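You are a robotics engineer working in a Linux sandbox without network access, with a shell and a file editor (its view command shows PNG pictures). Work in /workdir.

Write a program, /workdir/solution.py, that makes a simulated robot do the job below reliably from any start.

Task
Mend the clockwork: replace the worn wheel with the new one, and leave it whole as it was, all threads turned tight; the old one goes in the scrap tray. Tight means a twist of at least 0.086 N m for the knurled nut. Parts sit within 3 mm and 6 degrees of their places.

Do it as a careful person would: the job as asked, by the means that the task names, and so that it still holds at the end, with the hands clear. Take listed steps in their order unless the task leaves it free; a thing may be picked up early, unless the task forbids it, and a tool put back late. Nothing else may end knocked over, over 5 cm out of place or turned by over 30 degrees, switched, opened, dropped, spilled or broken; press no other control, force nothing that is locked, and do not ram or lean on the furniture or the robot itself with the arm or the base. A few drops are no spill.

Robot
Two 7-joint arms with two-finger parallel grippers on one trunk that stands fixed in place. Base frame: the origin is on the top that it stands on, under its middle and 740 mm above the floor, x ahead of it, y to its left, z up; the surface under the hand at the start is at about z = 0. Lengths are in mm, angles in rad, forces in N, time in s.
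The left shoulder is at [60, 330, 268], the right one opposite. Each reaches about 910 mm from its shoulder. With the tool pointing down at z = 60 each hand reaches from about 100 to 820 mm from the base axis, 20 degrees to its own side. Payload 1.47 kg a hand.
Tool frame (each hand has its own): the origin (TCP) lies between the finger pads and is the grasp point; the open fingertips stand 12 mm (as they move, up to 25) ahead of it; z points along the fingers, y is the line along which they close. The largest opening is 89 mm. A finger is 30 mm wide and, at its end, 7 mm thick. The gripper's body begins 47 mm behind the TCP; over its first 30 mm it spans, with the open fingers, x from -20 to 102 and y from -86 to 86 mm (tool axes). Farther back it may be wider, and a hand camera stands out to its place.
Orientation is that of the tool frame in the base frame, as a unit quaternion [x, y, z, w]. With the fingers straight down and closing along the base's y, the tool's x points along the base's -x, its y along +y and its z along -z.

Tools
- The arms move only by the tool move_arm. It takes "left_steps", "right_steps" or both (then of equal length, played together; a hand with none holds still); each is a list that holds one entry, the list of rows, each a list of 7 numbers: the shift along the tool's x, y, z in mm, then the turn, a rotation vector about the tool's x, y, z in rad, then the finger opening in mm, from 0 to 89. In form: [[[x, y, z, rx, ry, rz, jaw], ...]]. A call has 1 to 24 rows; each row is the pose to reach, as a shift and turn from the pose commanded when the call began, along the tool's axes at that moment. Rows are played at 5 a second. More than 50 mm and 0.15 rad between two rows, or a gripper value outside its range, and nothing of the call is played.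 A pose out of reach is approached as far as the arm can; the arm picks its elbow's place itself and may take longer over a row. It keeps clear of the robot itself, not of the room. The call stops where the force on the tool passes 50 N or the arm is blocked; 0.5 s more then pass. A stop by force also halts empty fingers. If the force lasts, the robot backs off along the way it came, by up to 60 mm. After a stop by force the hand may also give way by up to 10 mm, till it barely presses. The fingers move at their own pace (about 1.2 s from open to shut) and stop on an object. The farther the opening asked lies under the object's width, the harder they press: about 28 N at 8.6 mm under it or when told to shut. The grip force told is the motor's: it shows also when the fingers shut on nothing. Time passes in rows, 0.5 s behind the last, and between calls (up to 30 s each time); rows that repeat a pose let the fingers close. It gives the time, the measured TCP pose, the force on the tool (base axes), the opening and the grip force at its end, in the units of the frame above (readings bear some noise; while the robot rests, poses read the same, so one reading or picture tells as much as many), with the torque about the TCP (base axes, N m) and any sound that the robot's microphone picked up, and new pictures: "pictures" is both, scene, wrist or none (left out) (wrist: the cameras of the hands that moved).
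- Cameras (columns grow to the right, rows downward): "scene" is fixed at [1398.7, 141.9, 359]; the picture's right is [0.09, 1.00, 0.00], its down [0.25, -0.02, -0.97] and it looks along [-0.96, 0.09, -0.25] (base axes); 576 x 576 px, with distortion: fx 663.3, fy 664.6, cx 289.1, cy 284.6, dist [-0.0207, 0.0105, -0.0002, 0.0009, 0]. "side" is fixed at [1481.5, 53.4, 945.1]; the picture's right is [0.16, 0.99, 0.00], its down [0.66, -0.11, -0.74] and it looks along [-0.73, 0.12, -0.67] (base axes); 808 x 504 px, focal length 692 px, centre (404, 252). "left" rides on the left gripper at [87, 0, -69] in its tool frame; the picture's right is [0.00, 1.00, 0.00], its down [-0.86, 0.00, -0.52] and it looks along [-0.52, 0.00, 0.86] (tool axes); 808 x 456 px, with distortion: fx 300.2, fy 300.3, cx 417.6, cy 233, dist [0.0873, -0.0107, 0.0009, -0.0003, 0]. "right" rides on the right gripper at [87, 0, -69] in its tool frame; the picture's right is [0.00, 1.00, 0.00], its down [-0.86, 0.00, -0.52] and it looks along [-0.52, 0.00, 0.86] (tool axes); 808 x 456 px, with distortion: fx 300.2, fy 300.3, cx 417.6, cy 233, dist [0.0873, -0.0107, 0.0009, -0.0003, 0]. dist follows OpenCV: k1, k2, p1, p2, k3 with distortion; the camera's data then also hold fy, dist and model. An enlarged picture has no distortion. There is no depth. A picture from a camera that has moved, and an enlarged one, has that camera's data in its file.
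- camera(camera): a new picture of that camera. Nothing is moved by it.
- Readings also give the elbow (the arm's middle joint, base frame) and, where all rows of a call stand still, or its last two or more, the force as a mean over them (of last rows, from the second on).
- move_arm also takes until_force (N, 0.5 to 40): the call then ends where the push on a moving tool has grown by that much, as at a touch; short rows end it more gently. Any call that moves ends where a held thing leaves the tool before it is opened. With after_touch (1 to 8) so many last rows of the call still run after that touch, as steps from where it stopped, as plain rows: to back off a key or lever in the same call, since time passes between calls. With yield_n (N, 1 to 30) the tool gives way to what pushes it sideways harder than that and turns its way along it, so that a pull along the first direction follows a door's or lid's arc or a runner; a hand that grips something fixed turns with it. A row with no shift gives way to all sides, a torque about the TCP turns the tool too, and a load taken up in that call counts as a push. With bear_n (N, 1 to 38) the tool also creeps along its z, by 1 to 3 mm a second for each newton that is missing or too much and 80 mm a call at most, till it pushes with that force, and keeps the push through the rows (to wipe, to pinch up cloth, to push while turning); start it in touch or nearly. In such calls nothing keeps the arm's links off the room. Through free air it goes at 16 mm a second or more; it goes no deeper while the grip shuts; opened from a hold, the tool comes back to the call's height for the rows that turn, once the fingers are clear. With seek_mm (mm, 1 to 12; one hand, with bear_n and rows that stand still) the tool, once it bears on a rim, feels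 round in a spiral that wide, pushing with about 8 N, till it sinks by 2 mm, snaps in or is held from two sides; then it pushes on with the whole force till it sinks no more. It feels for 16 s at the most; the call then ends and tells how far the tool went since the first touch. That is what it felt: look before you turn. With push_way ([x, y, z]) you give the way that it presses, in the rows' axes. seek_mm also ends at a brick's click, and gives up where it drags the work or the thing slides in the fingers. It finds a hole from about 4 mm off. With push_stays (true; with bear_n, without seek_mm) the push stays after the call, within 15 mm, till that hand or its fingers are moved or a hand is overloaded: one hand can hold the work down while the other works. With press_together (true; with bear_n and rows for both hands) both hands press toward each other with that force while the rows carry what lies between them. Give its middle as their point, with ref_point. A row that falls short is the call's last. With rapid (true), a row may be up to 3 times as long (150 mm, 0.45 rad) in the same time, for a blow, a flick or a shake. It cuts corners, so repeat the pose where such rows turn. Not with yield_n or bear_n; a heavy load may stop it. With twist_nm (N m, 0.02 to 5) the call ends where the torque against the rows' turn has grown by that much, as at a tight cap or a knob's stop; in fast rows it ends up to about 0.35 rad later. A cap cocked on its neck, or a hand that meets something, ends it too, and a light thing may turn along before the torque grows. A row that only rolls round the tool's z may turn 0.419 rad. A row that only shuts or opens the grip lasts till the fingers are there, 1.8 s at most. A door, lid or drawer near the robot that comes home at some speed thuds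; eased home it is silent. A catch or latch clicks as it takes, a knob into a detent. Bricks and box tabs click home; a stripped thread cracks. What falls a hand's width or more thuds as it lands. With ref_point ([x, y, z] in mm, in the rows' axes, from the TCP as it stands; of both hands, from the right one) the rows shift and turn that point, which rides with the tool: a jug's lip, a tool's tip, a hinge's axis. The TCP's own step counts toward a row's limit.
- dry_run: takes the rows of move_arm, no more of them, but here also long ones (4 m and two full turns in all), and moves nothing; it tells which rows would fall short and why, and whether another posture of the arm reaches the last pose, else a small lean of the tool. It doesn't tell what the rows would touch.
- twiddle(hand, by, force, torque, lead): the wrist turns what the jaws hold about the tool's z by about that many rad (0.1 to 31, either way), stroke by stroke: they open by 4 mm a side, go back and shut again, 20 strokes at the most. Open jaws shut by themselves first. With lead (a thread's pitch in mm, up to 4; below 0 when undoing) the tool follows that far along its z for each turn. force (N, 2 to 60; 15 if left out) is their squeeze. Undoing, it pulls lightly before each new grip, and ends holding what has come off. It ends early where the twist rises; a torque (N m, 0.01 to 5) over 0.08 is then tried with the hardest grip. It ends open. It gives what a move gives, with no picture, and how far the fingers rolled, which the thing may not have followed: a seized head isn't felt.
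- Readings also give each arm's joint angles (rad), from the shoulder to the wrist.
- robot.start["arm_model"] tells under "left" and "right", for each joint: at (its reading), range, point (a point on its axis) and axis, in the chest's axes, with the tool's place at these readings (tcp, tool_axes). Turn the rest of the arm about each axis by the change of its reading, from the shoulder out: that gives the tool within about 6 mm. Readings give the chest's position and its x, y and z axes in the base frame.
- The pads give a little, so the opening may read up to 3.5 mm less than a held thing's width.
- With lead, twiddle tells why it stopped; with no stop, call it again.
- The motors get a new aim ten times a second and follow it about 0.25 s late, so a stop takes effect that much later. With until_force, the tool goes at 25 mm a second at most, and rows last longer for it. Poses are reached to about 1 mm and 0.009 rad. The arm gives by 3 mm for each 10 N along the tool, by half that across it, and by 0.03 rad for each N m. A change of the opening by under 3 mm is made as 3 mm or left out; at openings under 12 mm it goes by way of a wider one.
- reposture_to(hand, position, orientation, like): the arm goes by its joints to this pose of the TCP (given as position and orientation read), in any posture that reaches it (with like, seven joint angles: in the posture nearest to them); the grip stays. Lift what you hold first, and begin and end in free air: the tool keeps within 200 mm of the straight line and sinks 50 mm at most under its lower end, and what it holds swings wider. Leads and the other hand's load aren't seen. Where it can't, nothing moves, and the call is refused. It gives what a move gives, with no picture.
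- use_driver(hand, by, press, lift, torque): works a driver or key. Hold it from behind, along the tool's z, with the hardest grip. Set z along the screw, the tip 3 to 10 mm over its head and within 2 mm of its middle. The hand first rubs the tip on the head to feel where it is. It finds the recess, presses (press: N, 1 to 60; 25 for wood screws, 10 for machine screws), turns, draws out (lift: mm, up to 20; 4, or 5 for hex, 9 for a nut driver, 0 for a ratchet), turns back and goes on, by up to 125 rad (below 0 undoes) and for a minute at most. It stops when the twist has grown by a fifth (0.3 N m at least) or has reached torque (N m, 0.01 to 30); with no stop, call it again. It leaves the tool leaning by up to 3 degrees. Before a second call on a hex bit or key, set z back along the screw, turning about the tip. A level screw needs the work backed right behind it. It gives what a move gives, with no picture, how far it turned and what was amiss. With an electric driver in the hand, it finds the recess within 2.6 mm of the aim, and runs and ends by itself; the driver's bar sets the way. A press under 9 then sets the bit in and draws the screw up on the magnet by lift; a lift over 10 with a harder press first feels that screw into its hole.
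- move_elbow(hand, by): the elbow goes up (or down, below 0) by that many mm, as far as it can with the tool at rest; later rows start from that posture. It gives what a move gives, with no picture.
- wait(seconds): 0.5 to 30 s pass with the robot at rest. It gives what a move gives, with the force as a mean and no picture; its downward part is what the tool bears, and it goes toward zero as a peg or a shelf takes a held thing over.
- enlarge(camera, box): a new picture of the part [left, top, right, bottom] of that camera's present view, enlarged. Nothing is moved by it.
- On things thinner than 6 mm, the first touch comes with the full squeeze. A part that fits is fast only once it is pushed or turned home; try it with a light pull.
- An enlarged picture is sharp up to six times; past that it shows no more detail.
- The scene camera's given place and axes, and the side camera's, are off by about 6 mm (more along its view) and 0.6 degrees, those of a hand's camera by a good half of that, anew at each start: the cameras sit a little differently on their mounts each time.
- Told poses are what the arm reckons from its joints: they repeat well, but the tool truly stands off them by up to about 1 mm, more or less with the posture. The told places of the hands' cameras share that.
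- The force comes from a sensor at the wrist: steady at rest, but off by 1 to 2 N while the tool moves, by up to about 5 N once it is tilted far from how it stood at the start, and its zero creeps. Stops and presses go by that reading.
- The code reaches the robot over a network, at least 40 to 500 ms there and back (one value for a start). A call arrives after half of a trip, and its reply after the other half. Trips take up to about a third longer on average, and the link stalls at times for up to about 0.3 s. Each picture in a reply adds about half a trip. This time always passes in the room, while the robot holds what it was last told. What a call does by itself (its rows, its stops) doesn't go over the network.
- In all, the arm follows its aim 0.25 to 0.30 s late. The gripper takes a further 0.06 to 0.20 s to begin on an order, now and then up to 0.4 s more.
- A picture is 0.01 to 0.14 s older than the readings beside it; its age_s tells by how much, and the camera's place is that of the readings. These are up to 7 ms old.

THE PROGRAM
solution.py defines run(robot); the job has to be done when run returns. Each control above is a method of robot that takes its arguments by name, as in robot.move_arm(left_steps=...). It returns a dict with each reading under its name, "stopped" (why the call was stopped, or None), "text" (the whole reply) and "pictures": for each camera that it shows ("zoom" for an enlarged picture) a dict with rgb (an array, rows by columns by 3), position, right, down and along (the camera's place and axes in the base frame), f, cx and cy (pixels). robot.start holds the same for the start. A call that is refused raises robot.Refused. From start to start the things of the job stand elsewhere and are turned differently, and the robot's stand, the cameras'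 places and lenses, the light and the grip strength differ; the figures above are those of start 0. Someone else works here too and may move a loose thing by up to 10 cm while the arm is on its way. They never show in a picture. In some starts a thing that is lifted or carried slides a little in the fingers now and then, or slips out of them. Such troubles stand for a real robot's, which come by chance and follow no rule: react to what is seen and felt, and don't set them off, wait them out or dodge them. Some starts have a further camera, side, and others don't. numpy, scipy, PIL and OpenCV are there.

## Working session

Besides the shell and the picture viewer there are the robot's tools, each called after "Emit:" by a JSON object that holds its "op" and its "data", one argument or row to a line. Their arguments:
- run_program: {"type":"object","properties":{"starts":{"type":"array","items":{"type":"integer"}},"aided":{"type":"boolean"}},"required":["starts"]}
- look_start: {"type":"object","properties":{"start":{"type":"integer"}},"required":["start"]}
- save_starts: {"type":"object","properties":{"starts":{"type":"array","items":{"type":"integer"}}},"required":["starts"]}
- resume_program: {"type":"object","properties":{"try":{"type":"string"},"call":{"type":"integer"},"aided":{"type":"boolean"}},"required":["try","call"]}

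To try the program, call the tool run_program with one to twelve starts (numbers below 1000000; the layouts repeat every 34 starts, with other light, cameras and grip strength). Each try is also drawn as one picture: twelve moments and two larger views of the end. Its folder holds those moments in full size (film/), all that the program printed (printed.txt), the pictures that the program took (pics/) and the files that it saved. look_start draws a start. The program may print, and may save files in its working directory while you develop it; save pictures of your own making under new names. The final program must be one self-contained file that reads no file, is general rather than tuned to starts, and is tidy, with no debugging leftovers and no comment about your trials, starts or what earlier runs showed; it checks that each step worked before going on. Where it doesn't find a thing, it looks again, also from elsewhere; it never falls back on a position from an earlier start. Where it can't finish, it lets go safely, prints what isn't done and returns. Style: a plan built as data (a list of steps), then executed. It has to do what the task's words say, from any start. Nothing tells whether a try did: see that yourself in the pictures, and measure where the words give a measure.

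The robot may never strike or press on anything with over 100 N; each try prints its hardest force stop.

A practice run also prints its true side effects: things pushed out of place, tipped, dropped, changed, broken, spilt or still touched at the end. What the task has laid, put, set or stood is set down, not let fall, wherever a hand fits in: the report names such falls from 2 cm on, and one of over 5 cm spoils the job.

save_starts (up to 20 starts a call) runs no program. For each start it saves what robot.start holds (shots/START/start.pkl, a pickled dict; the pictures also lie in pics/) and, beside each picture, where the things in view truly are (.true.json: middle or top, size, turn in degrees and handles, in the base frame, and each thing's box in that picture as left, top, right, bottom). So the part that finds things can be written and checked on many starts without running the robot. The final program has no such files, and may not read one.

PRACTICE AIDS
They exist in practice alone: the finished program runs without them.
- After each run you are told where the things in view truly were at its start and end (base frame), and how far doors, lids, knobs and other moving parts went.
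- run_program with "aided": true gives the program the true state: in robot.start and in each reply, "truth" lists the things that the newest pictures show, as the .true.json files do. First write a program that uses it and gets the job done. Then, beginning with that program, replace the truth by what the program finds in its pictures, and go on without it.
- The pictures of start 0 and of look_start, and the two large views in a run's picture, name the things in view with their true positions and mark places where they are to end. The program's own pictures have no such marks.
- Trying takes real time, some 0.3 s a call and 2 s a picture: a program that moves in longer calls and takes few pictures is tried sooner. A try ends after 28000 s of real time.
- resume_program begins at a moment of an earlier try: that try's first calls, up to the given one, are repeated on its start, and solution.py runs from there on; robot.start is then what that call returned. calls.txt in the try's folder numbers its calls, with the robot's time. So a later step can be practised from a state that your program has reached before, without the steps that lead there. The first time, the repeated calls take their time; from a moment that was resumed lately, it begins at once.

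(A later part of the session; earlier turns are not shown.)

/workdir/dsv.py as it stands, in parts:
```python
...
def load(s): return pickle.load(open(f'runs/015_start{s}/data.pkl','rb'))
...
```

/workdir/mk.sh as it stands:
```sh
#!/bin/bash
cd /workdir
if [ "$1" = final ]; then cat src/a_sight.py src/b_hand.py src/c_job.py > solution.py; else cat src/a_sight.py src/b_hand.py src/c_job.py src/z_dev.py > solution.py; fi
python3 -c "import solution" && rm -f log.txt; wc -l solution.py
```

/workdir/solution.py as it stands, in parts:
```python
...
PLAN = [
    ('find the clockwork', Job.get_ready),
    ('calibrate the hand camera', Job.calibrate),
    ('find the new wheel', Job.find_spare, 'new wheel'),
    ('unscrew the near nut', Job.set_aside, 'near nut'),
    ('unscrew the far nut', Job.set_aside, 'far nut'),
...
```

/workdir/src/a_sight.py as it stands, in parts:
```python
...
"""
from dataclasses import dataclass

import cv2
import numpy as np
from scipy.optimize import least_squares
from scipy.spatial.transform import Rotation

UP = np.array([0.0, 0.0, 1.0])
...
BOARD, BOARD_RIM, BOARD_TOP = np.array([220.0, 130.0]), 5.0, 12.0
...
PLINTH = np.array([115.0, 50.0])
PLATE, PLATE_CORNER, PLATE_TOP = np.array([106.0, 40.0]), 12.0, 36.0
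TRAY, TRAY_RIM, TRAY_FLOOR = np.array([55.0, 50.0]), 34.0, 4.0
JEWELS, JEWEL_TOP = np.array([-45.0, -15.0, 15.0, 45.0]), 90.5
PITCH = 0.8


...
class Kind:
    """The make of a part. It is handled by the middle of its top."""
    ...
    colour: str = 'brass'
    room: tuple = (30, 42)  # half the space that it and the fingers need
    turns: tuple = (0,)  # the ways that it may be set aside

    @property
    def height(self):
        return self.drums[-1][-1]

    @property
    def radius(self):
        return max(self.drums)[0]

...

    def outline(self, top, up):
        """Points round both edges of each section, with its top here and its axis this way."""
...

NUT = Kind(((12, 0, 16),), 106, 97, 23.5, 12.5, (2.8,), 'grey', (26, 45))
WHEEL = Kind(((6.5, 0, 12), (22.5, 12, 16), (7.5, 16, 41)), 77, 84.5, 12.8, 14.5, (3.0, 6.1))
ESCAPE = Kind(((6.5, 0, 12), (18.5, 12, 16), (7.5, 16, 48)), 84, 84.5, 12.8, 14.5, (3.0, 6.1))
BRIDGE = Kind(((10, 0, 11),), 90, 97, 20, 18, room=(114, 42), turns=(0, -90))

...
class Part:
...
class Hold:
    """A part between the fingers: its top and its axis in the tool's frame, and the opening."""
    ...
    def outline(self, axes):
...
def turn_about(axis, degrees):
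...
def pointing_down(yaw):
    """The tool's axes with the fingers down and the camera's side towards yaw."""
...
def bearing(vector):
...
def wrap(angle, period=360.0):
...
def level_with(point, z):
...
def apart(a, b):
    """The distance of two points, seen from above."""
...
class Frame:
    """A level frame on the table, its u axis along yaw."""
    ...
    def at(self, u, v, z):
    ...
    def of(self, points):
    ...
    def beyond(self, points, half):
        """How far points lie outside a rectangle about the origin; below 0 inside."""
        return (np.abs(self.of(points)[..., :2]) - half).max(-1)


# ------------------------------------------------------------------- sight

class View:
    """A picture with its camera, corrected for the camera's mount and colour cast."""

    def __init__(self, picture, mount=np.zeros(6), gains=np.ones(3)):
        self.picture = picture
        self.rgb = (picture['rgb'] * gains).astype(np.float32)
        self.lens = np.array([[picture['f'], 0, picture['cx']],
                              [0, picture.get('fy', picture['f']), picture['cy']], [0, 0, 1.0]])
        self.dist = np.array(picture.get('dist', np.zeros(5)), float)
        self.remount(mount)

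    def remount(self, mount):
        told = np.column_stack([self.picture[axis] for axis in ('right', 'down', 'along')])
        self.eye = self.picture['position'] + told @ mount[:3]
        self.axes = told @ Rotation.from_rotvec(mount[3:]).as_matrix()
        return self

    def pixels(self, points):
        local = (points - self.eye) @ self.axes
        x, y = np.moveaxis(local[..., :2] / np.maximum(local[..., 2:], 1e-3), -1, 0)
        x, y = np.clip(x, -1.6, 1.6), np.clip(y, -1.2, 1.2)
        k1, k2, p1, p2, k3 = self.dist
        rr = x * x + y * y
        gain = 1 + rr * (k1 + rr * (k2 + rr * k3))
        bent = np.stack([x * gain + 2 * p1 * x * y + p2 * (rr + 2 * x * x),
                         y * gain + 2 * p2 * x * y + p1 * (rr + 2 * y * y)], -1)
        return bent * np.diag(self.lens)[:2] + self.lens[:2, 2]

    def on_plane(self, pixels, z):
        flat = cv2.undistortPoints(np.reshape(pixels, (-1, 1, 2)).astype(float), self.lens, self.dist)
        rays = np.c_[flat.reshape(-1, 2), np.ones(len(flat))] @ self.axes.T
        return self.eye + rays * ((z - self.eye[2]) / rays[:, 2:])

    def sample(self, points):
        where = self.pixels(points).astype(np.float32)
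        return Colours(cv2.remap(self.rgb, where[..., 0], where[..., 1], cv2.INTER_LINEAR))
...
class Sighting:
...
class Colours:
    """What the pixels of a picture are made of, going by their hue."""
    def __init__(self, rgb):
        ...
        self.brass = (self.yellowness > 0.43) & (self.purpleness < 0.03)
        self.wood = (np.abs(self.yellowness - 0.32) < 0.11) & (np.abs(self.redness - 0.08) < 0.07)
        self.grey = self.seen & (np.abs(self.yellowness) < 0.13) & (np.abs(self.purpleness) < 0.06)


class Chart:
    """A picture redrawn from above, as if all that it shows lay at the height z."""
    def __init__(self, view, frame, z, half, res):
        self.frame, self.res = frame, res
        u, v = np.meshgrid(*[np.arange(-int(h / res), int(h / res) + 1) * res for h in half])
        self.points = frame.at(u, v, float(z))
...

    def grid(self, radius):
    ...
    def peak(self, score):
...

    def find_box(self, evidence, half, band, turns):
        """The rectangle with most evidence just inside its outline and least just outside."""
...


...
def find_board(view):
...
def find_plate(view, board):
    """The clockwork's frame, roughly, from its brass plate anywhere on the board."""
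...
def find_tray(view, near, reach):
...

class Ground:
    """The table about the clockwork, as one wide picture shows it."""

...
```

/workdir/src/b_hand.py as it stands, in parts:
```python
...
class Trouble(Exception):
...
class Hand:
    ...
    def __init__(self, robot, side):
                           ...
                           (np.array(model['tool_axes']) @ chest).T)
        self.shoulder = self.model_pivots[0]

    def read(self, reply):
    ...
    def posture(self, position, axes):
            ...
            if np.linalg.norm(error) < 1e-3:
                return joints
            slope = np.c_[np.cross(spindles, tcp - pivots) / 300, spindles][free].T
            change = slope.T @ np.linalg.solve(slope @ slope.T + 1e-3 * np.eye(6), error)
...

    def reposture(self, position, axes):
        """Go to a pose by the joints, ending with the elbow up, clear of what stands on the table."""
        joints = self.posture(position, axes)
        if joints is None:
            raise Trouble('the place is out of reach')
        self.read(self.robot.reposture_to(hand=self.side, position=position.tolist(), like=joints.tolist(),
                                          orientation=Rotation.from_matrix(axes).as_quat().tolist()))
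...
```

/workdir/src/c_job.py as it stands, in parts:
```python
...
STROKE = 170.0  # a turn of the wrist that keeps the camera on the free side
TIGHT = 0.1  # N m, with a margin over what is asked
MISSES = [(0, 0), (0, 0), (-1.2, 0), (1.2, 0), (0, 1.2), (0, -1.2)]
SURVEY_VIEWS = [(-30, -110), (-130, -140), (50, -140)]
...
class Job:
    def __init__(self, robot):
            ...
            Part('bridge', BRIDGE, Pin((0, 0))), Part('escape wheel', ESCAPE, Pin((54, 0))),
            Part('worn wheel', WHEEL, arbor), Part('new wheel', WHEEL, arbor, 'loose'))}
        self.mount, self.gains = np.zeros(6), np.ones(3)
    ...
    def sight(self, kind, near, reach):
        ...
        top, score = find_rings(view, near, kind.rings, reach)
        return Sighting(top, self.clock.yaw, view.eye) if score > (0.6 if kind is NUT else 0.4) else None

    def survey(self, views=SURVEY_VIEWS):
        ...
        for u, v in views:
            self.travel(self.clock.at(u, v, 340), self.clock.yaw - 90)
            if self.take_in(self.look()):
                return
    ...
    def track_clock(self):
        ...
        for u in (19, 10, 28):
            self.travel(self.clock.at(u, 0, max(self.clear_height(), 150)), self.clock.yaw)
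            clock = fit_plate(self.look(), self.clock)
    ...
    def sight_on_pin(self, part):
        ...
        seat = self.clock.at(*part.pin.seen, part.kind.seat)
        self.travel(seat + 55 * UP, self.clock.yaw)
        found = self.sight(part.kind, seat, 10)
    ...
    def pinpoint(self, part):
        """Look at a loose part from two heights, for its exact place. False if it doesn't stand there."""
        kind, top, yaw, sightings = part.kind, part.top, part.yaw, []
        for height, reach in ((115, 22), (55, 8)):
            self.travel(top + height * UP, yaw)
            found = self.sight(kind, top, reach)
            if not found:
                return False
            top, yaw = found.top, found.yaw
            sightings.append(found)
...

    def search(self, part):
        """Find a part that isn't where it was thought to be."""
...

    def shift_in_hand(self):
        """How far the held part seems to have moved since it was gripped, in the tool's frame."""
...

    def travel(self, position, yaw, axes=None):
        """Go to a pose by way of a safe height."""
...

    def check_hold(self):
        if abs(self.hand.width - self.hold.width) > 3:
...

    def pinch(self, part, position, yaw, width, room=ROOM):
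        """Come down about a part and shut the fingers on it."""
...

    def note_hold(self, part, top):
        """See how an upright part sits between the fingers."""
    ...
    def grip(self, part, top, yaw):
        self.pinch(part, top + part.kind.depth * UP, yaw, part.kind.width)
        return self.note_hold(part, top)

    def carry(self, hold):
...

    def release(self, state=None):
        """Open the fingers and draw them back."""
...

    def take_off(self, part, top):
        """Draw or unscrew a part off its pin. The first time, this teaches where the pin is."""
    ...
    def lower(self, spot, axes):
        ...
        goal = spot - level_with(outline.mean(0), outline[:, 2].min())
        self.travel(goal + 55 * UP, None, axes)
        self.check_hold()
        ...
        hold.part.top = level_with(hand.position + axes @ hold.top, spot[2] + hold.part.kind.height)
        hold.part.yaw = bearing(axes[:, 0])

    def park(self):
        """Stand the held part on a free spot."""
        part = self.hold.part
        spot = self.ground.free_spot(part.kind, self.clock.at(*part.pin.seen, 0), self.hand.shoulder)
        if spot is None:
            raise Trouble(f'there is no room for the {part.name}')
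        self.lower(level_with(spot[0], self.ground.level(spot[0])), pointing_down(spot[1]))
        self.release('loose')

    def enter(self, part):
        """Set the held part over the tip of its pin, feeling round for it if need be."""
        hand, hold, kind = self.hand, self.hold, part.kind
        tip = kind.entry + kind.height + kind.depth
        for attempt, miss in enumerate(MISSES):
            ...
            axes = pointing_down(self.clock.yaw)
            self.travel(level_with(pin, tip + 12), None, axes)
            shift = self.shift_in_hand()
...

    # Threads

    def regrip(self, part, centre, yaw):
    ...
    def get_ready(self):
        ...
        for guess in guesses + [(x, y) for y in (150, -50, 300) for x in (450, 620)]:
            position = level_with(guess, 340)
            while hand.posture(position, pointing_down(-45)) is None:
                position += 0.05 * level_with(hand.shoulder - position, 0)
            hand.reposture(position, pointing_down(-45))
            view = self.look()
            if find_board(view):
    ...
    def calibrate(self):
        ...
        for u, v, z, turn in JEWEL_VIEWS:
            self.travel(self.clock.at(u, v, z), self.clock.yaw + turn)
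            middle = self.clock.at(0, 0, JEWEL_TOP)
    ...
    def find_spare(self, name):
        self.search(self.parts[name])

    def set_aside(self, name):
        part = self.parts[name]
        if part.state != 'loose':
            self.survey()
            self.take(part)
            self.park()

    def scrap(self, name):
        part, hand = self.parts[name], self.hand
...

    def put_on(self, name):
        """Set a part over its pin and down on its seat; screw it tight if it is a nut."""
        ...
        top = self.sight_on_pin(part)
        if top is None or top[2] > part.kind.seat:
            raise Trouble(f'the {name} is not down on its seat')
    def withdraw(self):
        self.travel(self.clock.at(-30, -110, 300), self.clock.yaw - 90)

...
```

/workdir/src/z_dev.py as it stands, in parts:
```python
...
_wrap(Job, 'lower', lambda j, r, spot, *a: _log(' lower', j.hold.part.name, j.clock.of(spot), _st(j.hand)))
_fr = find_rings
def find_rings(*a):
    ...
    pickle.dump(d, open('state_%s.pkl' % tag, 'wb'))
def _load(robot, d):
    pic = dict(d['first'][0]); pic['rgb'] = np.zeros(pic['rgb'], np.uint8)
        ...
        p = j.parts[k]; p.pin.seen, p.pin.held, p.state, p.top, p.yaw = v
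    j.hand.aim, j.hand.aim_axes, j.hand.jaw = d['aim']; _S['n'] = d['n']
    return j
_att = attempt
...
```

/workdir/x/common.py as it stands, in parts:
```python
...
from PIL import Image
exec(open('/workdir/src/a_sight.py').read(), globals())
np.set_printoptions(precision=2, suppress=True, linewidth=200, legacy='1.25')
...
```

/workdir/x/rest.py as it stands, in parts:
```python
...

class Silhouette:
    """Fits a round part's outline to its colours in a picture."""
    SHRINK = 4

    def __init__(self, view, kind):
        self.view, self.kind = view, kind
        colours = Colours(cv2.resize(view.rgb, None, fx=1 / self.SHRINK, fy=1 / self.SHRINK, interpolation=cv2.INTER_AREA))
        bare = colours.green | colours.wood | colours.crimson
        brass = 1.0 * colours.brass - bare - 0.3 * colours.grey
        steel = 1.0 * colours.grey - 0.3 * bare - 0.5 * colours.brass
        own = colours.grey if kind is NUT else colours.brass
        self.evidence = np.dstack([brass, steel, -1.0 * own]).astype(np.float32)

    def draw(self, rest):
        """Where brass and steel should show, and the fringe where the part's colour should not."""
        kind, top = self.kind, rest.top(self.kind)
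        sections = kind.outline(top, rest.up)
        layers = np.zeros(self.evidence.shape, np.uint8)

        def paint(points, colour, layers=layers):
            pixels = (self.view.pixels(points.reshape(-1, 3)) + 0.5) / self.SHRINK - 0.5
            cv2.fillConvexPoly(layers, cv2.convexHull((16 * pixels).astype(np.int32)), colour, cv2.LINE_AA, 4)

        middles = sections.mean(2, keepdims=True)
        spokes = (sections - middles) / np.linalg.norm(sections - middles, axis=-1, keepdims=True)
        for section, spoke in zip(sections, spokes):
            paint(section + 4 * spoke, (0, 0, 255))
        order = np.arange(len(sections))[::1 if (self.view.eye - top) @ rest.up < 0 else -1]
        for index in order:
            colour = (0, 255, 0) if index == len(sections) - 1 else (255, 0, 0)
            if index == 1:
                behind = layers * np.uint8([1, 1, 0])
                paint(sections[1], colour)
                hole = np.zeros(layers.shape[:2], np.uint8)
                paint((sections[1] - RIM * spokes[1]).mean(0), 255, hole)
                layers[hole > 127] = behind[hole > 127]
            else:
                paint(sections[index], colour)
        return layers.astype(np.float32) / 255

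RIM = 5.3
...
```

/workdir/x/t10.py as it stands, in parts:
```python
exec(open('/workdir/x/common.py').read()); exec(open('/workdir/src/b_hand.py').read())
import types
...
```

View /tmp/m1.png

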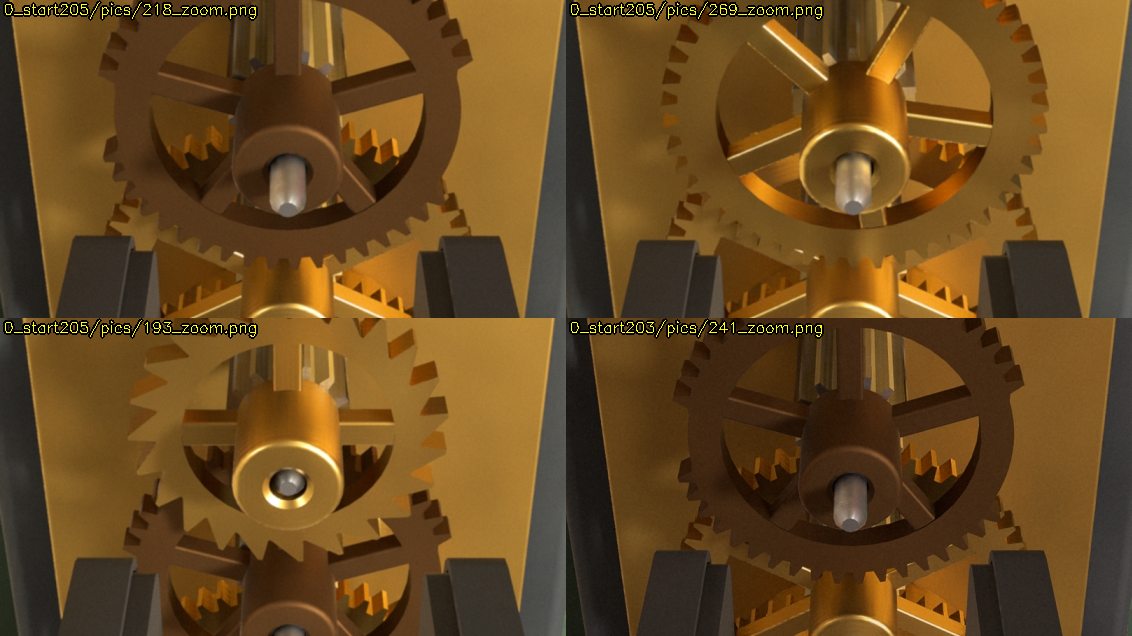

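```bash
cd /workdir && cp -r src src_v2 && python3 - <<'EOF'
import re
p='src/a_sight.py'; s=open(p).read()
def rep(a,b,cnt=1):
    global s
    assert s.count(a)>=1, a
    s=s.replace(a,b,cnt)
rep("from dataclasses import dataclass\n","from dataclasses import dataclass, replace\n")
rep("from scipy.optimize import least_squares\n","from scipy.optimize import least_squares, minimize\n")
rep("PITCH = 0.8\n","LEAFLET_FOOT = 92.0  # the leaflet leans back from no nearer than this v\nPITCH = 0.8\n")
rep("""    room: tuple = (30, 42)  # half the space that it and the fingers need
    turns: tuple = (0,)  # the ways that it may be set aside
""","""    stretch: float = 0.0  # how far it runs on to both sides, if it is long
    turns: tuple = (0,)  # the ways that it may be set aside
""")
rep('''    @property
    def waist(self):''','''    @property
    def half(self):
        return np.array([self.radius + self.stretch, self.radius])

    @property
    def waist(self):''')
rep("(2.8,), 'grey', (26, 45))","(2.8,), 'grey')")
rep("ESCAPE = Kind(","WORN = replace(WHEEL, colour='rust')\nESCAPE = Kind(")
rep("room=(114, 42), turns","stretch=94, turns")
rep('''        return (np.abs(self.of(points)[..., :2]) - half).max(-1)
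''','''        return (np.abs(self.of(points)[..., :2]) - half).max(-1)


@dataclass
class Block:
    """The room that a thing takes, from the table up."""
    frame: Frame
    half: np.ndarray
    top: float

    def corners(self):
        u, v = np.array(self.half)[:, None] * [-1, 1]
        return self.frame.at(*np.meshgrid(u, v, [0, self.top])).reshape(-1, 3)

    def covers(self, points):
        return (self.frame.beyond(points, self.half) < 3) & (points[..., 2] < self.top + 3)


@dataclass
class Rest:
    """How a loose part rests: the middle of its widest section, and the way that its top faces."""
    kind: Kind
    waist: np.ndarray
    heading: float
    rise: float  # 90 when it stands upright

    @property
    def up(self):
        return turn_about(UP, self.heading) @ turn_about((0, -1, 0), self.rise)[:, 0]

    @property
    def top(self):
        return self.waist + self.kind.waist * self.up


def hand_shape(opening):
    """Points on the fingertips, knuckles, body and wrist, in the tool's frame."""
    boxes = [((-20, 102), (-86, 86), (-47, -47)), ((-45, -45), (-45, 45), (-270, -77))]
    for side in (-1, 1):
        boxes += [((-15, 15), side * (opening / 2 + np.array([0, 12])), (25, 25)),
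                  ((-15, 15), side * (opening / 2 + np.array([12, 30])), (-15, -15))]
    grids = [np.meshgrid(*[np.linspace(*ends, int(np.ptp(ends) / 8) + 1) for ends in box]) for box in boxes]
    return np.vstack([np.reshape(grid, (3, -1)).T for grid in grids])
''')
rep("        self.wood = ","        self.rust = (self.yellowness > 0.28) & (self.redness > 0.14) & (self.purpleness < 0.12)\n        self.wood = ")
rep('''        self.frame, self.res = frame, res
''','''        self.view, self.frame, self.res = view, frame, res
''')
rep('''    def find_box(self''','''    def hidden_by(self, blocks):
        mask = np.zeros(self.points.shape[:2], np.uint8)
        eye, first = self.view.eye, self.points[0, 0]
        for block in blocks:
            rays = block.corners() - eye
            cast = eye + rays * (first[2] - eye[2]) / rays[:, 2:]
            cells = ((cast - first) @ self.frame.axes)[:, :2] / self.res
            cv2.fillConvexPoly(mask, cv2.convexHull(cells.astype(np.int32)), 1)
        return cv2.dilate(mask, np.ones((7, 7))) > 0

    def find_box(self''')
i=s.index("class Ground:")
s=s[:i]+'''class Silhouette:
    """Finds how a round part rests, by fitting its outline to the colours of a picture."""
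    GRAIN = 0.7  # mm to a pixel
    RIM = 5.3  # the width of a wheel's rim
    FRINGE = 4.0

    def __init__(self, view, kind, near, level):
        self.view, self.kind, self.near, self.level = view, kind, near, level
        self.scale = np.linalg.norm(near - view.eye) / view.lens[0, 0] / self.GRAIN
        colours = Colours(cv2.resize(view.rgb, None, fx=self.scale, fy=self.scale,
                                     interpolation=cv2.INTER_AREA))
        own = getattr(colours, kind.colour) * 1.0
        bare = (colours.green | colours.wood | colours.crimson) * (1 - own)
        body = own - 0.7 * bare - 0.3 * (1 - own)
        pinion = colours.grey - 0.3 * bare - 0.5 * own
        self.evidence = np.dstack([body, pinion, -own]).astype(np.float32)

    def resting(self, x, y, heading, rise):
        rest = Rest(self.kind, np.array([x, y, 0.0]), heading, rise)
        rest.waist[2] = self.level - self.kind.outline(rest.top, rest.up)[..., 2].min()
        return rest

    def paint(self, layers, points, colour):
        pixels = (self.view.pixels(points.reshape(-1, 3)) + 0.5) * self.scale - 0.5
        cv2.fillConvexPoly(layers, cv2.convexHull((16 * pixels).astype(np.int32)), colour, cv2.LINE_AA, 4)
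        return layers

    def draw(self, rest):
        """Three layers: where its body should show, its pinion, and a fringe free of its colour."""
        sections = self.kind.outline(rest.top, rest.up)
        spokes = sections - sections.mean(2, keepdims=True)
        spokes /= np.linalg.norm(spokes, axis=-1, keepdims=True)
        layers = np.zeros(self.evidence.shape, np.uint8)
        for section in sections + self.FRINGE * spokes:
            self.paint(layers, section, (0, 0, 255))
        order = range(len(sections))
        for index in order if (self.view.eye - rest.top) @ rest.up < 0 else reversed(order):
            behind = layers * np.uint8([1, 1, 0])
            self.paint(layers, sections[index], (0, 255, 0) if index == 2 else (255, 0, 0))
            if index == 1:
                inside = (sections[1] - self.RIM * spokes[1]).mean(0)
                gap = self.paint(np.zeros(layers.shape[:2], np.uint8), inside, 255) > 127
                layers[gap] = behind[gap]
        return layers.astype(np.float32) / 255

    def misfit(self, guess):
        return -(self.draw(self.resting(*guess)) * self.evidence).sum()

    def slide(self, heading, rise):
        """Where the part fits best if it is turned this way."""
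        rest, pad = self.resting(*self.near[:2], heading, rise), 30
        layers = self.draw(rest)
        x, y, width, height = cv2.boundingRect(layers.any(-1).astype(np.uint8))
        match = cv2.matchTemplate(np.pad(self.evidence, ((pad, pad), (pad, pad), (0, 0))),
                                  layers[y:y + height, x:x + width], cv2.TM_CCORR)
        shift = (np.array(cv2.minMaxLoc(match)[3]) - pad - (x, y)) / self.scale
        place = self.view.on_plane(self.view.pixels(rest.waist) + shift, rest.waist[2])[0]
        return np.r_[place[:2], heading, rise]

    def fit(self, like=None):
        """The part's rest, turned much like the one given or any way; None if it isn't there."""
        rises = (0,) if self.kind is NUT else (25, -50, -88)
        ways = [(0, 90)] + [(heading, rise) for rise in rises for heading in range(0, 360, 30)]
        ways = [(like.heading, like.rise)] if like else ways
        guesses = sorted((self.slide(*way) for way in ways), key=self.misfit)[:3]
        steps = np.vstack([np.zeros(4), np.diag([2, 2, 12, 10])])
        best = min((minimize(self.misfit, guess, method='Nelder-Mead',
                             options={'initial_simplex': guess + steps, 'xatol': 0.3, 'fatol': 1})
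                    for guess in guesses), key=lambda fit: fit.fun)
        rest = self.resting(*best.x)
        if -best.fun < 0.35 * self.draw(rest)[..., :2].sum():
            return None
        return replace(rest, heading=bearing(rest.up), rise=np.degrees(np.arcsin(rest.up[2])))


class Ground:
    """The table about the clockwork, as one wide picture shows it."""
    EXTENT = (420, 180)

    def __init__(self, view, board, clock):
        self.view, self.board, self.clock = view, board, clock
        self.frame = Frame(clock.at(-110, -85, 0), clock.yaw)
        self.low = Chart(view, self.frame, BOARD_TOP / 2, self.EXTENT, 2.0)
        low, high = self.low.colours, Chart(view, self.frame, TRAY_RIM, self.EXTENT, 2.0).colours
        edge = board.beyond(self.low.points, BOARD)
        table = (edge > 4) & low.wood
        table &= low.light > 0.45 * np.median(low.light[table])
        bare = (table | (edge < -BOARD_RIM) & low.green) & ~high.brass & ~high.crimson
        self.cluttered = cv2.morphologyEx((~bare).astype(np.uint8), cv2.MORPH_OPEN, np.ones((2, 2)))
        self.cluttered[clock.beyond(self.low.points, PLINTH) < 2] = 1

    def level(self, point):
        return BOARD_TOP if self.board.beyond(point, BOARD) < 0 else 0.0

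    def free_spots(self, room, turn, shoulder):
        """Places within easy reach with a bare rectangle about them, and with room for the hand."""
        u, v = self.low.grid(np.hypot(*room))
        box = Frame((0, 0), turn).beyond(np.dstack([u, v, 0 * u]), room) < 0
        bare = self.low.match(1 - self.cluttered, box) > box.sum() - 0.5
        points = self.low.points[::3, ::3][bare[::3, ::3]]
        u, v, _ = self.clock.of(points).T
        reach = np.linalg.norm(points[:, :2] - shoulder[:2], axis=1)
        handy = (v < -104) | (v < -10) & (u < -220)
        handy &= (reach > 280) & (reach < 660) & (np.linalg.norm(points, axis=1) > 240)
        return [level_with(point, self.level(point)) for point in points[handy]]

    def likely_places(self, part, others):
        """The top and yaw of whatever looks like this part, the likeliest first."""
        kind = part.kind
        if kind is BRIDGE:
            near = level_with(self.board.origin, kind.height + BOARD_TOP / 2)
            jewels = find_jewels(self.view, near, part.yaw, 500)
            if jewels is None:
                return []
            first, last = self.view.on_plane(jewels[0][[0, -1]], near[2])
            middle = (first + last) / 2
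            return [(level_with(middle, self.level(middle) + kind.height), bearing(last - first))]
        chart = Chart(self.view, self.frame, kind.radius + BOARD_TOP / 2, self.EXTENT, 1.0)
        radius = np.hypot(*chart.grid(kind.radius + 10))
        disc, around = radius < kind.radius, (radius > kind.radius + 4) & (radius < kind.radius + 10)
        evidence = getattr(chart.colours, kind.colour) & ~chart.hidden_by(others)
        score = chart.match(evidence, disc / disc.sum() - 1.5 * around / around.sum())
        places = []
        while len(places) < 3:
            place, best = chart.peak(score)
            if best < 0.15:
                break
            places.append((level_with(place, self.level(place) + kind.height), self.clock.yaw))
            score[np.linalg.norm(chart.points - place, axis=-1) < 2 * kind.radius] = 0
        return places
'''
open(p,'w').write(s)

p='src/b_hand.py'; s=open(p).read()
rep("        self.shoulder = self.model_pivots[0]\n","        self.shoulder, self.ranges = self.model_pivots[0], np.array(model['range']).T\n")
rep("""                return joints
""","""                return joints if np.abs(np.clip(joints, *(self.ranges + [[0.2], [-0.2]])) - joints).max() == 0 else None
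""")
rep('''    def reposture(self''','''    def within_reach(self, position, axes):
        """The position, drawn in towards the shoulder till the arm has some reach to spare."""
        inward = level_with(self.shoulder - position, 0) / apart(self.shoulder, position)
        for step in range(0, 400, 20):
            if self.posture(position + (step - 20) * inward, axes) is not None:
                return position + step * inward
        raise Trouble('the place is out of reach')

    def winding(self, position, axes):
        """How far the wrist is rolled from the middle of its range at this pose."""
        return wrap(bearing(axes[:, 0]) - bearing(position - self.shoulder))

    def reposture(self''')
rep('''        joints = self.posture(position, axes)
        if joints is None:
            raise Trouble('the place is out of reach')
''','''        joints = self.posture(position, axes)
        if joints is None:
            raise Trouble('the place is out of reach')
''')
open(p,'w').write(s)
EOF
cat > x/t12.py <<'EOF'
exec(open('/workdir/x/common.py').read())
P = [('runs/018_start109/pics/224_zoom.png', (475,127)), ('runs/018_start109/pics/233_zoom.png', (465,101)), ('runs/020_start200/pics/033_zoom.png', (534,89)), ('runs/020_start206/pics/034_zoom.png', (442,154)), ('runs/018_start109/pics/213_zoom.png', (458,103)), ('runs/020_start200/pics/024_zoom.png', (494,115))]
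for p, near in P:
    v = view(p); t = time.process_time()
    s = Silhouette(v, WHEEL, np.array([*near, 30.]), 12); r = s.fit()
    t1 = time.process_time(); r2 = r and s.fit(r)
    print(p, 'cpu %.2f %.2f' % (t1 - t, time.process_time() - t1), r and (r.waist, round(r.heading), round(r.rise), 'q %.2f' % ((s.draw(r) * s.evidence).sum() / s.draw(r)[..., :2].sum())))
EOF
python3 x/t12.py
```

```text
runs/018_start109/pics/224_zoom.png cpu 0.48 0.09 (array([473.62, 118.84,  27.11]), 70, -54, 'q 0.59')
runs/018_start109/pics/233_zoom.png cpu 0.45 0.08 (array([463.83,  92.82,  27.11]), 69, -54, 'q 0.58')
runs/020_start200/pics/033_zoom.png cpu 0.45 0.09 (array([530.44,  91.22,  27.15]), -32, -54, 'q 0.78')
runs/020_start206/pics/034_zoom.png cpu 0.43 0.07 (array([442.93, 149.78,  27.1 ]), 109, -54, 'q 0.64')
runs/018_start109/pics/213_zoom.png cpu 0.47 0.07 (array([459.72, 101.99,  39.56]), -123, 85, 'q 0.53')
runs/020_start200/pics/024_zoom.png cpu 0.48 0.09 (array([497.44, 114.25,  39.6 ]), -163, 84, 'q 0.54')
```

```bash
cd /workdir && python3 - <<'EOF'
p='src/b_hand.py'; s=open(p).read()
def rep(a,b,cnt=1):
    global s
    assert s.count(a)>=1, a
    s=s.replace(a,b,cnt)
rep("""                return joints if np.abs(np.clip(joints, *(self.ranges + [[0.2], [-0.2]])) - joints).max() == 0 else None
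""","""                spare = np.minimum(joints - self.ranges[0], self.ranges[1] - joints)
                return joints if spare.min() > 0.2 else None
""")
open(p,'w').write(s)

p='src/c_job.py'; s=open(p).read()
rep("""TIGHT = 0.1""","""MOST_TILT = 65.0  # of the hand, just over the table
TIGHT = 0.1""")
rep("MISSES = [","GRIP_TURNS = (0, -90, -45, -135, -180, 45, 90, 135)\nMISSES = [")
rep("Part('worn wheel', WHEEL, arbor)","Part('worn wheel', WORN, arbor)")
rep("""        return Sighting(top, self.clock.yaw, view.eye) if score > (0.6 if kind is NUT else 0.4) else None
""","""        least = 0.6 if kind is NUT else 0.32 if self.clock.beyond(near, PLINTH) < 0 else 0.45
        return Sighting(top, yaw, view.eye) if score > least else None

    def sight_rest(self, kind, near, like=None):
        view = self.zoom(near, (50, 45), bearing(self.hand.axes[:, 0]) + 90)
        return Silhouette(view, kind, near, self.ground.level(near)).fit(like)
""")
rep("""            self.travel(self.clock.at(u, v, 340), self.clock.yaw - 90)
            if self.take_in""","""            axes = pointing_down(self.clock.yaw - 90)
            self.travel(self.hand.within_reach(self.clock.at(u, v, 340), axes), axes)
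            if self.take_in""")
rep("self.travel(self.clock.at(u, 0, max(self.clear_height(), 150)), self.clock.yaw)","self.travel(self.clock.at(u, 0, max(self.clear_height(), 150)), pointing_down(self.clock.yaw))")
rep("self.travel(seat + 55 * UP, self.clock.yaw)","self.travel(seat + 55 * UP, pointing_down(self.clock.yaw))")
rep("""        kind, top, yaw, sightings = part.kind, part.top, part.yaw, []
        for height, reach in ((115, 22), (55, 8)):
            self.travel(top + height * UP, yaw)
""","""        kind, top, yaw, sightings = part.kind, part.top, part.yaw, []
        if kind is not BRIDGE:
            poses = [(top + kind.depth * UP, pointing_down(self.clock.yaw + turn)) for turn in GRIP_TURNS]
            yaw = bearing(poses[self.handiest(part, poses, kind.width + ROOM)][1][:, 0])
        for height, reach in ((115, 22), (55, 8)):
            self.travel(top + height * UP, pointing_down(yaw))
""")
i=s.index("    def search(self"); j=s.index("    def shift_in_hand")
s=s[:i]+'''    def candidates(self, part):
        """The top and yaw of whatever looks like this part, from one viewpoint after another."""
        for view in SURVEY_VIEWS:
            self.survey([view])
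            yield from self.ground.likely_places(part, self.blocks(part))

    def search(self, part):
        """Find a part that isn't where it was thought to be, and have it stand upright."""
        for part.top, part.yaw in self.candidates(part):
            if (part.kind is BRIDGE or self.stand_up(part)) and self.pinpoint(part):
                part.state = 'loose'
                return
        raise Trouble(f'the {part.name} is not to be found')

'''+s[j:]
i=s.index("    def travel(self"); j=s.index("    def check_hold")
s=s[:i]+'''    def blocks(self, but):
        """The room taken by the clockwork, the leaflet and the loose parts, but for one."""
        blocks = [Block(self.clock, PLINTH, PLATE_TOP), Block(self.clock, (75, 28), WHEEL.seat),
                  Block(self.clock, (104, 12), NUT.seat)]
        for top in (60, 120, 190, 260):
            middle = self.clock.at(0, LEAFLET_FOOT + (top - 60) / 3 + 100, 0)
            blocks.append(Block(Frame(middle, self.clock.yaw), (310, 100), top))
        return blocks + [Block(Frame(part.top, part.yaw), part.kind.half, part.top[2])
                         for part in self.parts.values()
                         if part is not but and part.state == 'loose' and part.top is not None]

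    def handiest(self, part, poses, opening):
        """Which of these poses within reach is the first where the hand is least crowded."""
        blocks = self.blocks(part) + ([Block(self.tray, TRAY, TRAY_RIM)] if self.tray else [])
        shape = hand_shape(opening)
        crowding = [sum(block.covers(position + shape @ axes.T).sum() for block in blocks)
                    for position, axes in poses]
        for index in np.argsort(crowding, kind='stable'):
            if self.hand.posture(*poses[index]) is not None:
                return index
        raise Trouble(f'the {part.name} is out of reach')

    def travel(self, position, axes):
        """Go to a pose by way of a safe height, without winding up the wrist."""
        hand, step = self.hand, 20 if self.hold else 40
        if apart(position, hand.aim) > 6 or np.abs(axes - hand.aim_axes).max() > 0.1:
            if hand.aim[2] < self.clear_height() - 2:
                hand.move(level_with(hand.aim, self.clear_height()), step=step)
            above = level_with(position, max(position[2], self.clear_height()))
            windings = hand.winding(hand.aim, hand.aim_axes), hand.winding(above, axes)
            if np.ptp(windings) > 120:
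                midway = (hand.aim + above) / 2
                hand.move(midway, pointing_down(bearing(midway - hand.shoulder) + np.mean(windings)), step)
            if position[2] < above[2]:
                hand.move(above, axes, step)
        hand.move(position, axes, step)

'''+s[j:]
i=s.index("    def pinch(self"); j=s.index("    def note_hold")
s=s[:i]+'''    def descend(self, part, position):
        if self.hand.feel(position[2], 4, 4):
            raise Trouble(f'the fingers met something on their way to the {part.name}')

    def shut_on(self, part, width):
        self.hand.set_jaw(width - ROOM)
        if abs(self.hand.width - width) > 3:
            raise Trouble(f'the fingers missed the {part.name}')

'''+s[j:]
rep("""        self.pinch(part, top + part.kind.depth * UP, yaw, part.kind.width)
        return self.note_hold(part, top)
""",'''        """Come down about an upright part and shut the fingers on it."""
        position = top + part.kind.depth * UP
        self.travel(position + 30 * UP, pointing_down(yaw))
        self.descend(part, position)
        self.shut_on(part, part.kind.width)
        return self.note_hold(part, top)
''')
i=s.index("    def release(self"); j=s.index("    def take_off")
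s=s[:i]+'''    def release(self, state=None, room=ROOM):
        """Open the fingers and draw them back."""
        hand = self.hand
        if hand.jaw < hand.width - 2:
            hand.set_jaw(hand.width + room)
        if self.hold:
            part, self.hold = self.hold.part, None
            part.state, part.yaw = state, bearing(hand.axes[:, 0])
        if hand.aim[2] < self.clear_height():
            hand.move(hand.aim - 35 * hand.aim_axes[:, 2], step=12)

    def take(self, part):
        """Get a part into the hand, from wherever it is."""
        self.hand.jaw = part.kind.width + ROOM
        if part.state in ('seated', 'dropped'):
            top = self.sight_on_pin(part)
            if top is not None:
                part.state = 'seated'
                return self.take_off(part, top)
            if part.pin.held is None:
                raise Trouble(f'the {part.name} is not to be seen in the clockwork')
            part.state = 'dropped'
        if part.state == 'dropped' or not self.pinpoint(part):
            self.search(part)
        self.carry(self.grip(part, part.top, part.yaw))
        self.hand.move(self.hand.aim + 15 * UP, step=5)

'''+s[j:]
rep("        self.travel(goal + 55 * UP, None, axes)","        self.travel(goal + 55 * UP, axes)")
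rep("""        hold.part.yaw = bearing(axes[:, 0])
""","")
i=s.index("    def park(self"); j=s.index("    def enter(self")
s=s[:i]+'''    def park(self):
        """Set the held part down on the free spot nearest to its pin."""
        part = self.hold.part
        room, pin = np.maximum(part.kind.half + 18, 45), self.clock.at(*part.pin.seen, 0)
        spots = [(spot, turn) for turn in part.kind.turns
                 for spot in self.ground.free_spots(room, turn, self.hand.shoulder)]
        if not spots:
            raise Trouble(f'there is no room for the {part.name}')
        spot, turn = min(spots, key=lambda choice: apart(choice[0], pin))
        self.lower(spot, pointing_down(self.clock.yaw + turn))
        self.release('loose')

'''+s[j:]
rep("self.travel(level_with(pin, tip + 12), None, axes)","self.travel(level_with(pin, tip + 12), axes)")
rep('''    # Threads
''','''    # Parts that have tipped over

    def stand_up(self, part):
        """Turn a round part upright, a grip at a time. False if it isn't there."""
        for _ in range(5):
            self.hand.jaw = 2 * (part.kind.radius + ROOM)
            self.travel(level_with(part.top, 150), pointing_down(self.clock.yaw - 90))
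            rest = self.sight_rest(part.kind, part.top)
            if not rest:
                return False
            part.top = rest.top
            if rest.rise > 70:
                part.top = level_with(rest.waist, self.ground.level(rest.waist) + part.kind.height)
                self.hand.jaw = part.kind.width + ROOM
                return True
            self.grip_waist(part, rest)
            self.set_down_raised()
        return False

    def grip_waist(self, part, rest):
        """Lift a lying part by its widest section. It may roll, so it is watched to the last."""
        hand, kind = self.hand, part.kind

        def pose(turn):
            axes = pointing_down(rest.heading + turn)
            return rest.waist - axes @ (min(kind.radius - 21, 0), 0, 17), axes

        turn = (0, 180)[self.handiest(part, [pose(0), pose(180)], hand.jaw)]
        position, axes = pose(turn)
        self.travel(position + 50 * UP, axes)
        for height in (35, 0):
            rest = self.sight_rest(kind, rest.waist, rest)
            if not rest or abs(rest.rise) > 89 - 19 * (rest.rise > 0):
                raise Trouble(f'the {part.name} has moved')
            position, axes = pose(turn)
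            hand.play(hand.line(position + height * UP, axes, 15))
            if height:
                self.descend(part, position)
        self.shut_on(part, 2 * kind.radius - 0.5)
        top = level_with((rest.top - hand.position) @ hand.axes, (rest.top - hand.position) @ hand.axes[:, 2])
        self.carry(Hold(part, top, rest.up @ hand.axes, hand.width))
        hand.move(hand.aim + 15 * UP, step=5)

    def set_down_raised(self):
        """Set a lying part down on a free spot, with its top raised as far as the hand can tilt.

        One that is held with its top away from the camera is set down the right way round for the next grip.
        """
        hand, hold = self.hand, self.hold
        tilt = min(np.degrees(np.arccos(-hold.up[2])), MOST_TILT)
        axes = pointing_down(self.clock.yaw - 180) @ turn_about((0, 1, 0), tilt)
        if hold.up[0] < 0:
            axes = pointing_down(self.clock.yaw)
        spots = self.ground.free_spots(np.array([55, 55]), 0, hand.shoulder)
        spots = sorted(spots, key=lambda spot: apart(spot, hand.aim))[::2][:300]
        lift = -hold.outline(axes)[:, 2].min() * UP
        spot = spots[self.handiest(hold.part, [(spot + lift, axes) for spot in spots], hand.width + 2 * ROOM)]
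        self.travel(level_with(spot, self.clear_height()), pointing_down(bearing(axes[:, 0])))
        self.lower(spot, axes)
        self.release('loose', 2 * ROOM)

    # Threads
''')
rep("""            position = level_with(guess, 340)
            while hand.posture(position, pointing_down(-45)) is None:
                position += 0.05 * level_with(hand.shoulder - position, 0)
            hand.reposture(position, pointing_down(-45))
""","""            axes = pointing_down(-45)
            hand.reposture(hand.within_reach(level_with(guess, 340), axes), axes)
""")
rep("self.travel(self.clock.at(u, v, z), self.clock.yaw + turn)","self.travel(self.clock.at(u, v, z), pointing_down(self.clock.yaw + turn))")
rep("""        self.search(self.parts[name])
""","""        part = self.parts[name]
        found = next(self.candidates(part), None)
        if not found:
            raise Trouble(f'the {name} is not to be found')
        part.top, part.yaw = found
""")
i=s.index("    def scrap(self"); j=s.index("    def put_on")
s=s[:i]+'''    def is_in_tray(self, part):
        self.survey()
        if not self.tray:
            raise Trouble('the scrap tray is not to be found')
        places = self.ground.likely_places(part, self.blocks(part))
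        return any(self.tray.beyond(top, TRAY) < 0 for top, _ in places)

    def scrap(self, name):
        part, hand = self.parts[name], self.hand
        if self.is_in_tray(part) and part.state != 'seated':
            part.state = 'scrapped'
            return
        middle = self.tray.origin
        self.take(part)
        inward = level_with(hand.shoulder - middle, 0) / apart(hand.shoulder, middle)
        spot = level_with(middle + 10 * inward, self.ground.level(middle) + TRAY_FLOOR)
        for lean in (0, 10, 15, 20, 25, 30):
            axes = turn_about(np.cross(UP, inward), lean) @ pointing_down(self.clock.yaw - 45)
            joints = hand.posture(spot + 20 * UP - 35 * axes[:, 2], axes)
            if joints is not None and joints[1] < 0.85:
                break
        self.travel(level_with(spot - 35 * axes[:, 2], self.clear_height()), axes)
        tray = find_tray(self.look(), middle, 60)
        if not tray or apart(tray.origin, middle) > 15:
            raise Trouble('the scrap tray has moved')
        self.lower(spot, axes)
        self.release('loose')
        if not self.is_in_tray(part):
            raise Trouble(f'the {name} is not in the scrap tray')
        part.state = 'scrapped'

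'''+s[j:]
rep("top[2] > part.kind.seat:","top[2] > part.kind.seat + 1:")
rep("self.travel(self.clock.at(-30, -110, 300), self.clock.yaw - 90)","self.travel(self.clock.at(-30, -110, 280), pointing_down(self.clock.yaw - 90))")
open(p,'w').write(s)
EOF
./mk.sh
cat > x/t13.py <<'EOF'
exec(open('/workdir/x/common.py').read())
for f in ('b_hand', 'c_job'): exec(open('/workdir/src/%s.py' % f).read())
import sys, types
for run in sys.argv[1:]:
    calls = open(run + '/calls.txt').read().split('\n')
    sts = {int(f.split('_')[-1][:-4]): pickle.load(open(f, 'rb')) for f in glob.glob(run + '/state_*.pkl')}
    st = sts[max(sts)]
    seen = 0
    for f in sorted(glob.glob(run + '/pics/*_left.png'))[2:]:
        v = view(f, st)
        if v.eye[2] < 380: continue
        board = find_board(v); clock = board and find_plate(v, board)
        if not clock: print(f, 'no board'); continue
        j = Job.__new__(Job); j.clock = clock; j.parts = {}
        t = time.process_time()
        g = Ground(v, board, clock); out = []
        for kind, nm in ((WHEEL, 'W'), (WORN, 'worn'), (NUT, 'N'), (BRIDGE, 'B')):
            out.append((nm, [np.round(clock.of(p)[:2]).astype(int).tolist() for p, _ in g.likely_places(Part('', kind, None, yaw=45.), j.blocks(None))]))
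        print(f[5:], *['%s %s' % o for o in out], 'cpu %.1f' % (time.process_time() - t))
        seen += 1
        if seen > 7: break
EOF
python3 x/t13.py runs/020_start20{0,1,3,5,6} runs/018_start109 | cut -c1-260
```

```text
1394 solution.py
020_start200/pics/021_left.png W [[-171, -9]] worn [] N [] B [] cpu 0.2
020_start200/pics/030_left.png W [[-158, -62]] worn [] N [[-162, -42]] B [] cpu 0.2
020_start201/pics/023_left.png W [[-171, -46]] worn [] N [] B [] cpu 0.2
020_start201/pics/032_left.png W [[-172, -45]] worn [] N [] B [] cpu 0.2
020_start201/pics/103_left.png W [[-172, -45]] worn [] N [[-94, -97]] B [] cpu 0.2
020_start201/pics/167_left.png W [[-172, -45]] worn [] N [[72, -99], [-94, -98]] B [] cpu 0.2
020_start201/pics/189_left.png W [[-172, -43], [-251, 41], [-252, -108]] worn [[-248, -6]] N [[72, -98], [-93, -96]] B [[-260, -29]] cpu 0.2
020_start201/pics/215_left.png W [[-172, -44], [-252, -109], [-251, 40]] worn [] N [[-94, -96], [72, -98]] B [[-259, -29]] cpu 0.2
020_start203/pics/023_left.png W [[-242, -166]] worn [[-239, -167]] N [] B [] cpu 0.2
020_start203/pics/031_left.png W [[-242, -166]] worn [[-240, -165]] N [] B [] cpu 0.2
020_start203/pics/102_left.png W [[-242, -166]] worn [[-238, -167]] N [[-92, -97]] B [] cpu 0.2
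020_start203/pics/166_left.png W [[-241, -166]] worn [[-238, -166]] N [[71, -99], [-92, -97]] B [] cpu 0.2
020_start203/pics/187_left.png W [[-241, -165], [-290, -109], [-289, 41]] worn [[-238, -167], [-287, -6]] N [[71, -98], [-92, -96]] B [[-299, -29]] cpu 0.2
020_start203/pics/202_left.png W [[-241, -165], [-289, 41], [-290, -108]] worn [[-238, -166], [-283, -5]] N [[71, -98], [-92, -96]] B [[-299, -28]] cpu 0.2
020_start203/pics/229_left.png W [[-241, -165], [-289, 41], [-290, -108]] worn [[-238, -166]] N [[-92, -96], [72, -98]] B [[-299, -28]] cpu 0.3
020_start203/pics/237_left.png W [[-241, -165], [-288, 41], [-290, -108]] worn [[-238, -166]] N [[-92, -96], [71, -98]] B [[-299, -28]] cpu 0.2
020_start205/pics/022_left.png W [[-130, -106]] worn [] N [] B [] cpu 0.2
020_start205/pics/031_left.png W [[-130, -106]] worn [] N [] B [] cpu 0.2
020_start205/pics/102_left.png W [[-130, -106]] worn [] N [[-82, -99]] B [] cpu 0.2
020_start205/pics/166_left.png W [[-129, -107]] worn [] N [[-28, -99], [-82, -100]] B [] cpu 0.2
020_start205/pics/187_left.png W [[-252, -108], [-251, 41], [-130, -103]] worn [] N [[-29, -95], [-82, -96]] B [[-260, -28]] cpu 0.2
020_start205/pics/213_left.png W [[-251, -175], [-251, 41], [-253, -109]] worn [] N [[-29, -95], [-82, -96]] B [[-260, -28]] cpu 0.2
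020_start206/pics/023_left.png W [[-202, -52]] worn [] N [] B [] cpu 0.2
020_start206/pics/031_left.png W [[-176, 4]] worn [] N [[-184, 8]] B [] cpu 0.2Traceback (most recent call last):
  File "/workdir/x/t13.py", line 7, in <module>
    st = sts[max(sts)]
             ~~~^^^^^
ValueError: max() iterable argument is empty
```

```bash
cd /workdir && python3 - <<'EOF'
p='src/z_dev.py'; s=open(p).read()
s=s.replace("_fr = find_rings","""_wrap(Job, 'sight_rest', lambda j, r, k, near, like=None: _log('  rest', r and (j.clock.of(r.waist), round(r.heading - j.clock.yaw), round(r.rise))))
_wrap(Job, 'handiest', lambda j, r, p, poses, o: _log('  handiest', r, 'of', len(poses), j.clock.of(poses[r][0])))
_wrap(Job, 'is_in_tray', lambda j, r, p: _log(' in tray', r))
_wrap(Job, 'grip_waist', lambda j, r, p, rest: _log(' WAIST', j.hold.top, j.hold.up, j.hold.width))
_wrap(Job, 'set_down_raised', lambda j, r: _log(' RAISED', j.hand.joints))
_wrap(Ground, 'likely_places', lambda g, r, p, o: _log('  places', p.name, [g.clock.of(t)[:2] for t, _ in r]))
_fr = find_rings""")
s=s.replace("def _load(robot, d):","def _load(robot, d, aim=True):")
s=s.replace("    j.hand.aim, j.hand.aim_axes, j.hand.jaw = d['aim']; _S['n'] = d['n']\n","    if aim: j.hand.aim, j.hand.aim_axes, j.hand.jaw = d['aim']; _S['n'] = d['n']\n")
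open(p,'w').write(s)
EOF
cat > tb.sh <<'EOF'
#!/bin/bash
# tb.sh state.pkl experiment.py : dev build that goes on from a saved state
cd /workdir; ./mk.sh >/dev/null
python3 - "$1" <<'PY' >> solution.py
import sys, base64
print("import base64\n_D = pickle.loads(base64.b64decode(%r))" % base64.b64encode(open(sys.argv[1], 'rb').read()).decode())
PY
cat $2 >> solution.py; python3 -c "import solution" && rm -f log.txt
EOF
chmod +x tb.sh
cat > x/e2.py <<'EOF'
def run(robot):
    j = _load(_Proxy(robot), _D, False)
    def step(job, name):
        job.search(job.parts[name])
    attempt(j, 'search', step, 'new wheel')
    attempt(j, *PLAN[-1])
EOF
./tb.sh runs/020_start200/state_2.pkl x/e2.py
```

```text
(no output)
```

Emit:
{"op": "resume_program", "data": {
  "try": "020_start200",
  "call": 22
}}

```text
start 200: the program ran to its end; ended at 113 s after 52 calls; force stops 0; side effects: none; picture: runs/021_start200/film.png
truly, at the start (base frame, mm): barrel wheel middle [573.0, 212.0, 50.0], turned 45.0 degrees; six spoke wheel middle [598.0, 238.0, 53.0], turned 45.0 degrees; escape wheel middle [643.0, 282.0, 60.0], turned 45.0 degrees; new wheel middle [498.0, 115.0, 33.0], turned -104.0 degrees; movement bridge middle [605.0, 244.0, 85.0], turned 45.0 degrees; knurled nut middle [540.0, 179.0, 98.0], turned 45.0 degrees; knurled nut middle [670.0, 309.0, 98.0], turned 45.0 degrees; worn wheel middle [622.0, 261.0, 57.0], turned 45.0 degrees; scrap tray top [803.0, 258.0, 16.0], turned 45.0 degrees; clock leaflet middle [501.0, 468.0, 133.0], turned 42.0 degrees; clockwork middle [605.0, 244.0, 55.0], turned 45.0 degrees; green project board middle [647.0, 202.0, 16.0], turned 45.0 degrees
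truly, at the end (base frame, mm): barrel wheel middle [573.0, 212.0, 50.0], turned 45.0 degrees; six spoke wheel middle [598.0, 238.0, 53.0], turned 45.0 degrees; escape wheel middle [643.0, 282.0, 60.0], turned 45.0 degrees; new wheel middle [464.0, -7.0, 21.0], turned 157.0 degrees; movement bridge middle [605.0, 244.0, 85.0], turned 45.0 degrees; knurled nut middle [540.0, 179.0, 98.0], turned 45.0 degrees; knurled nut middle [670.0, 309.0, 98.0], turned 45.0 degrees; worn wheel middle [622.0, 261.0, 57.0], turned 45.0 degrees; scrap tray top [803.0, 258.0, 16.0], turned 45.0 degrees; clockwork middle [605.0, 244.0, 55.0], turned 45.0 degrees; green project board middle [647.0, 202.0, 16.0], turned 45.0 degrees; scrap tray middle [803.0, 258.0, 23.0], turned 45.0 degrees; clock leaflet middle [501.0, 468.0, 133.0], turned 42.0 degrees
```

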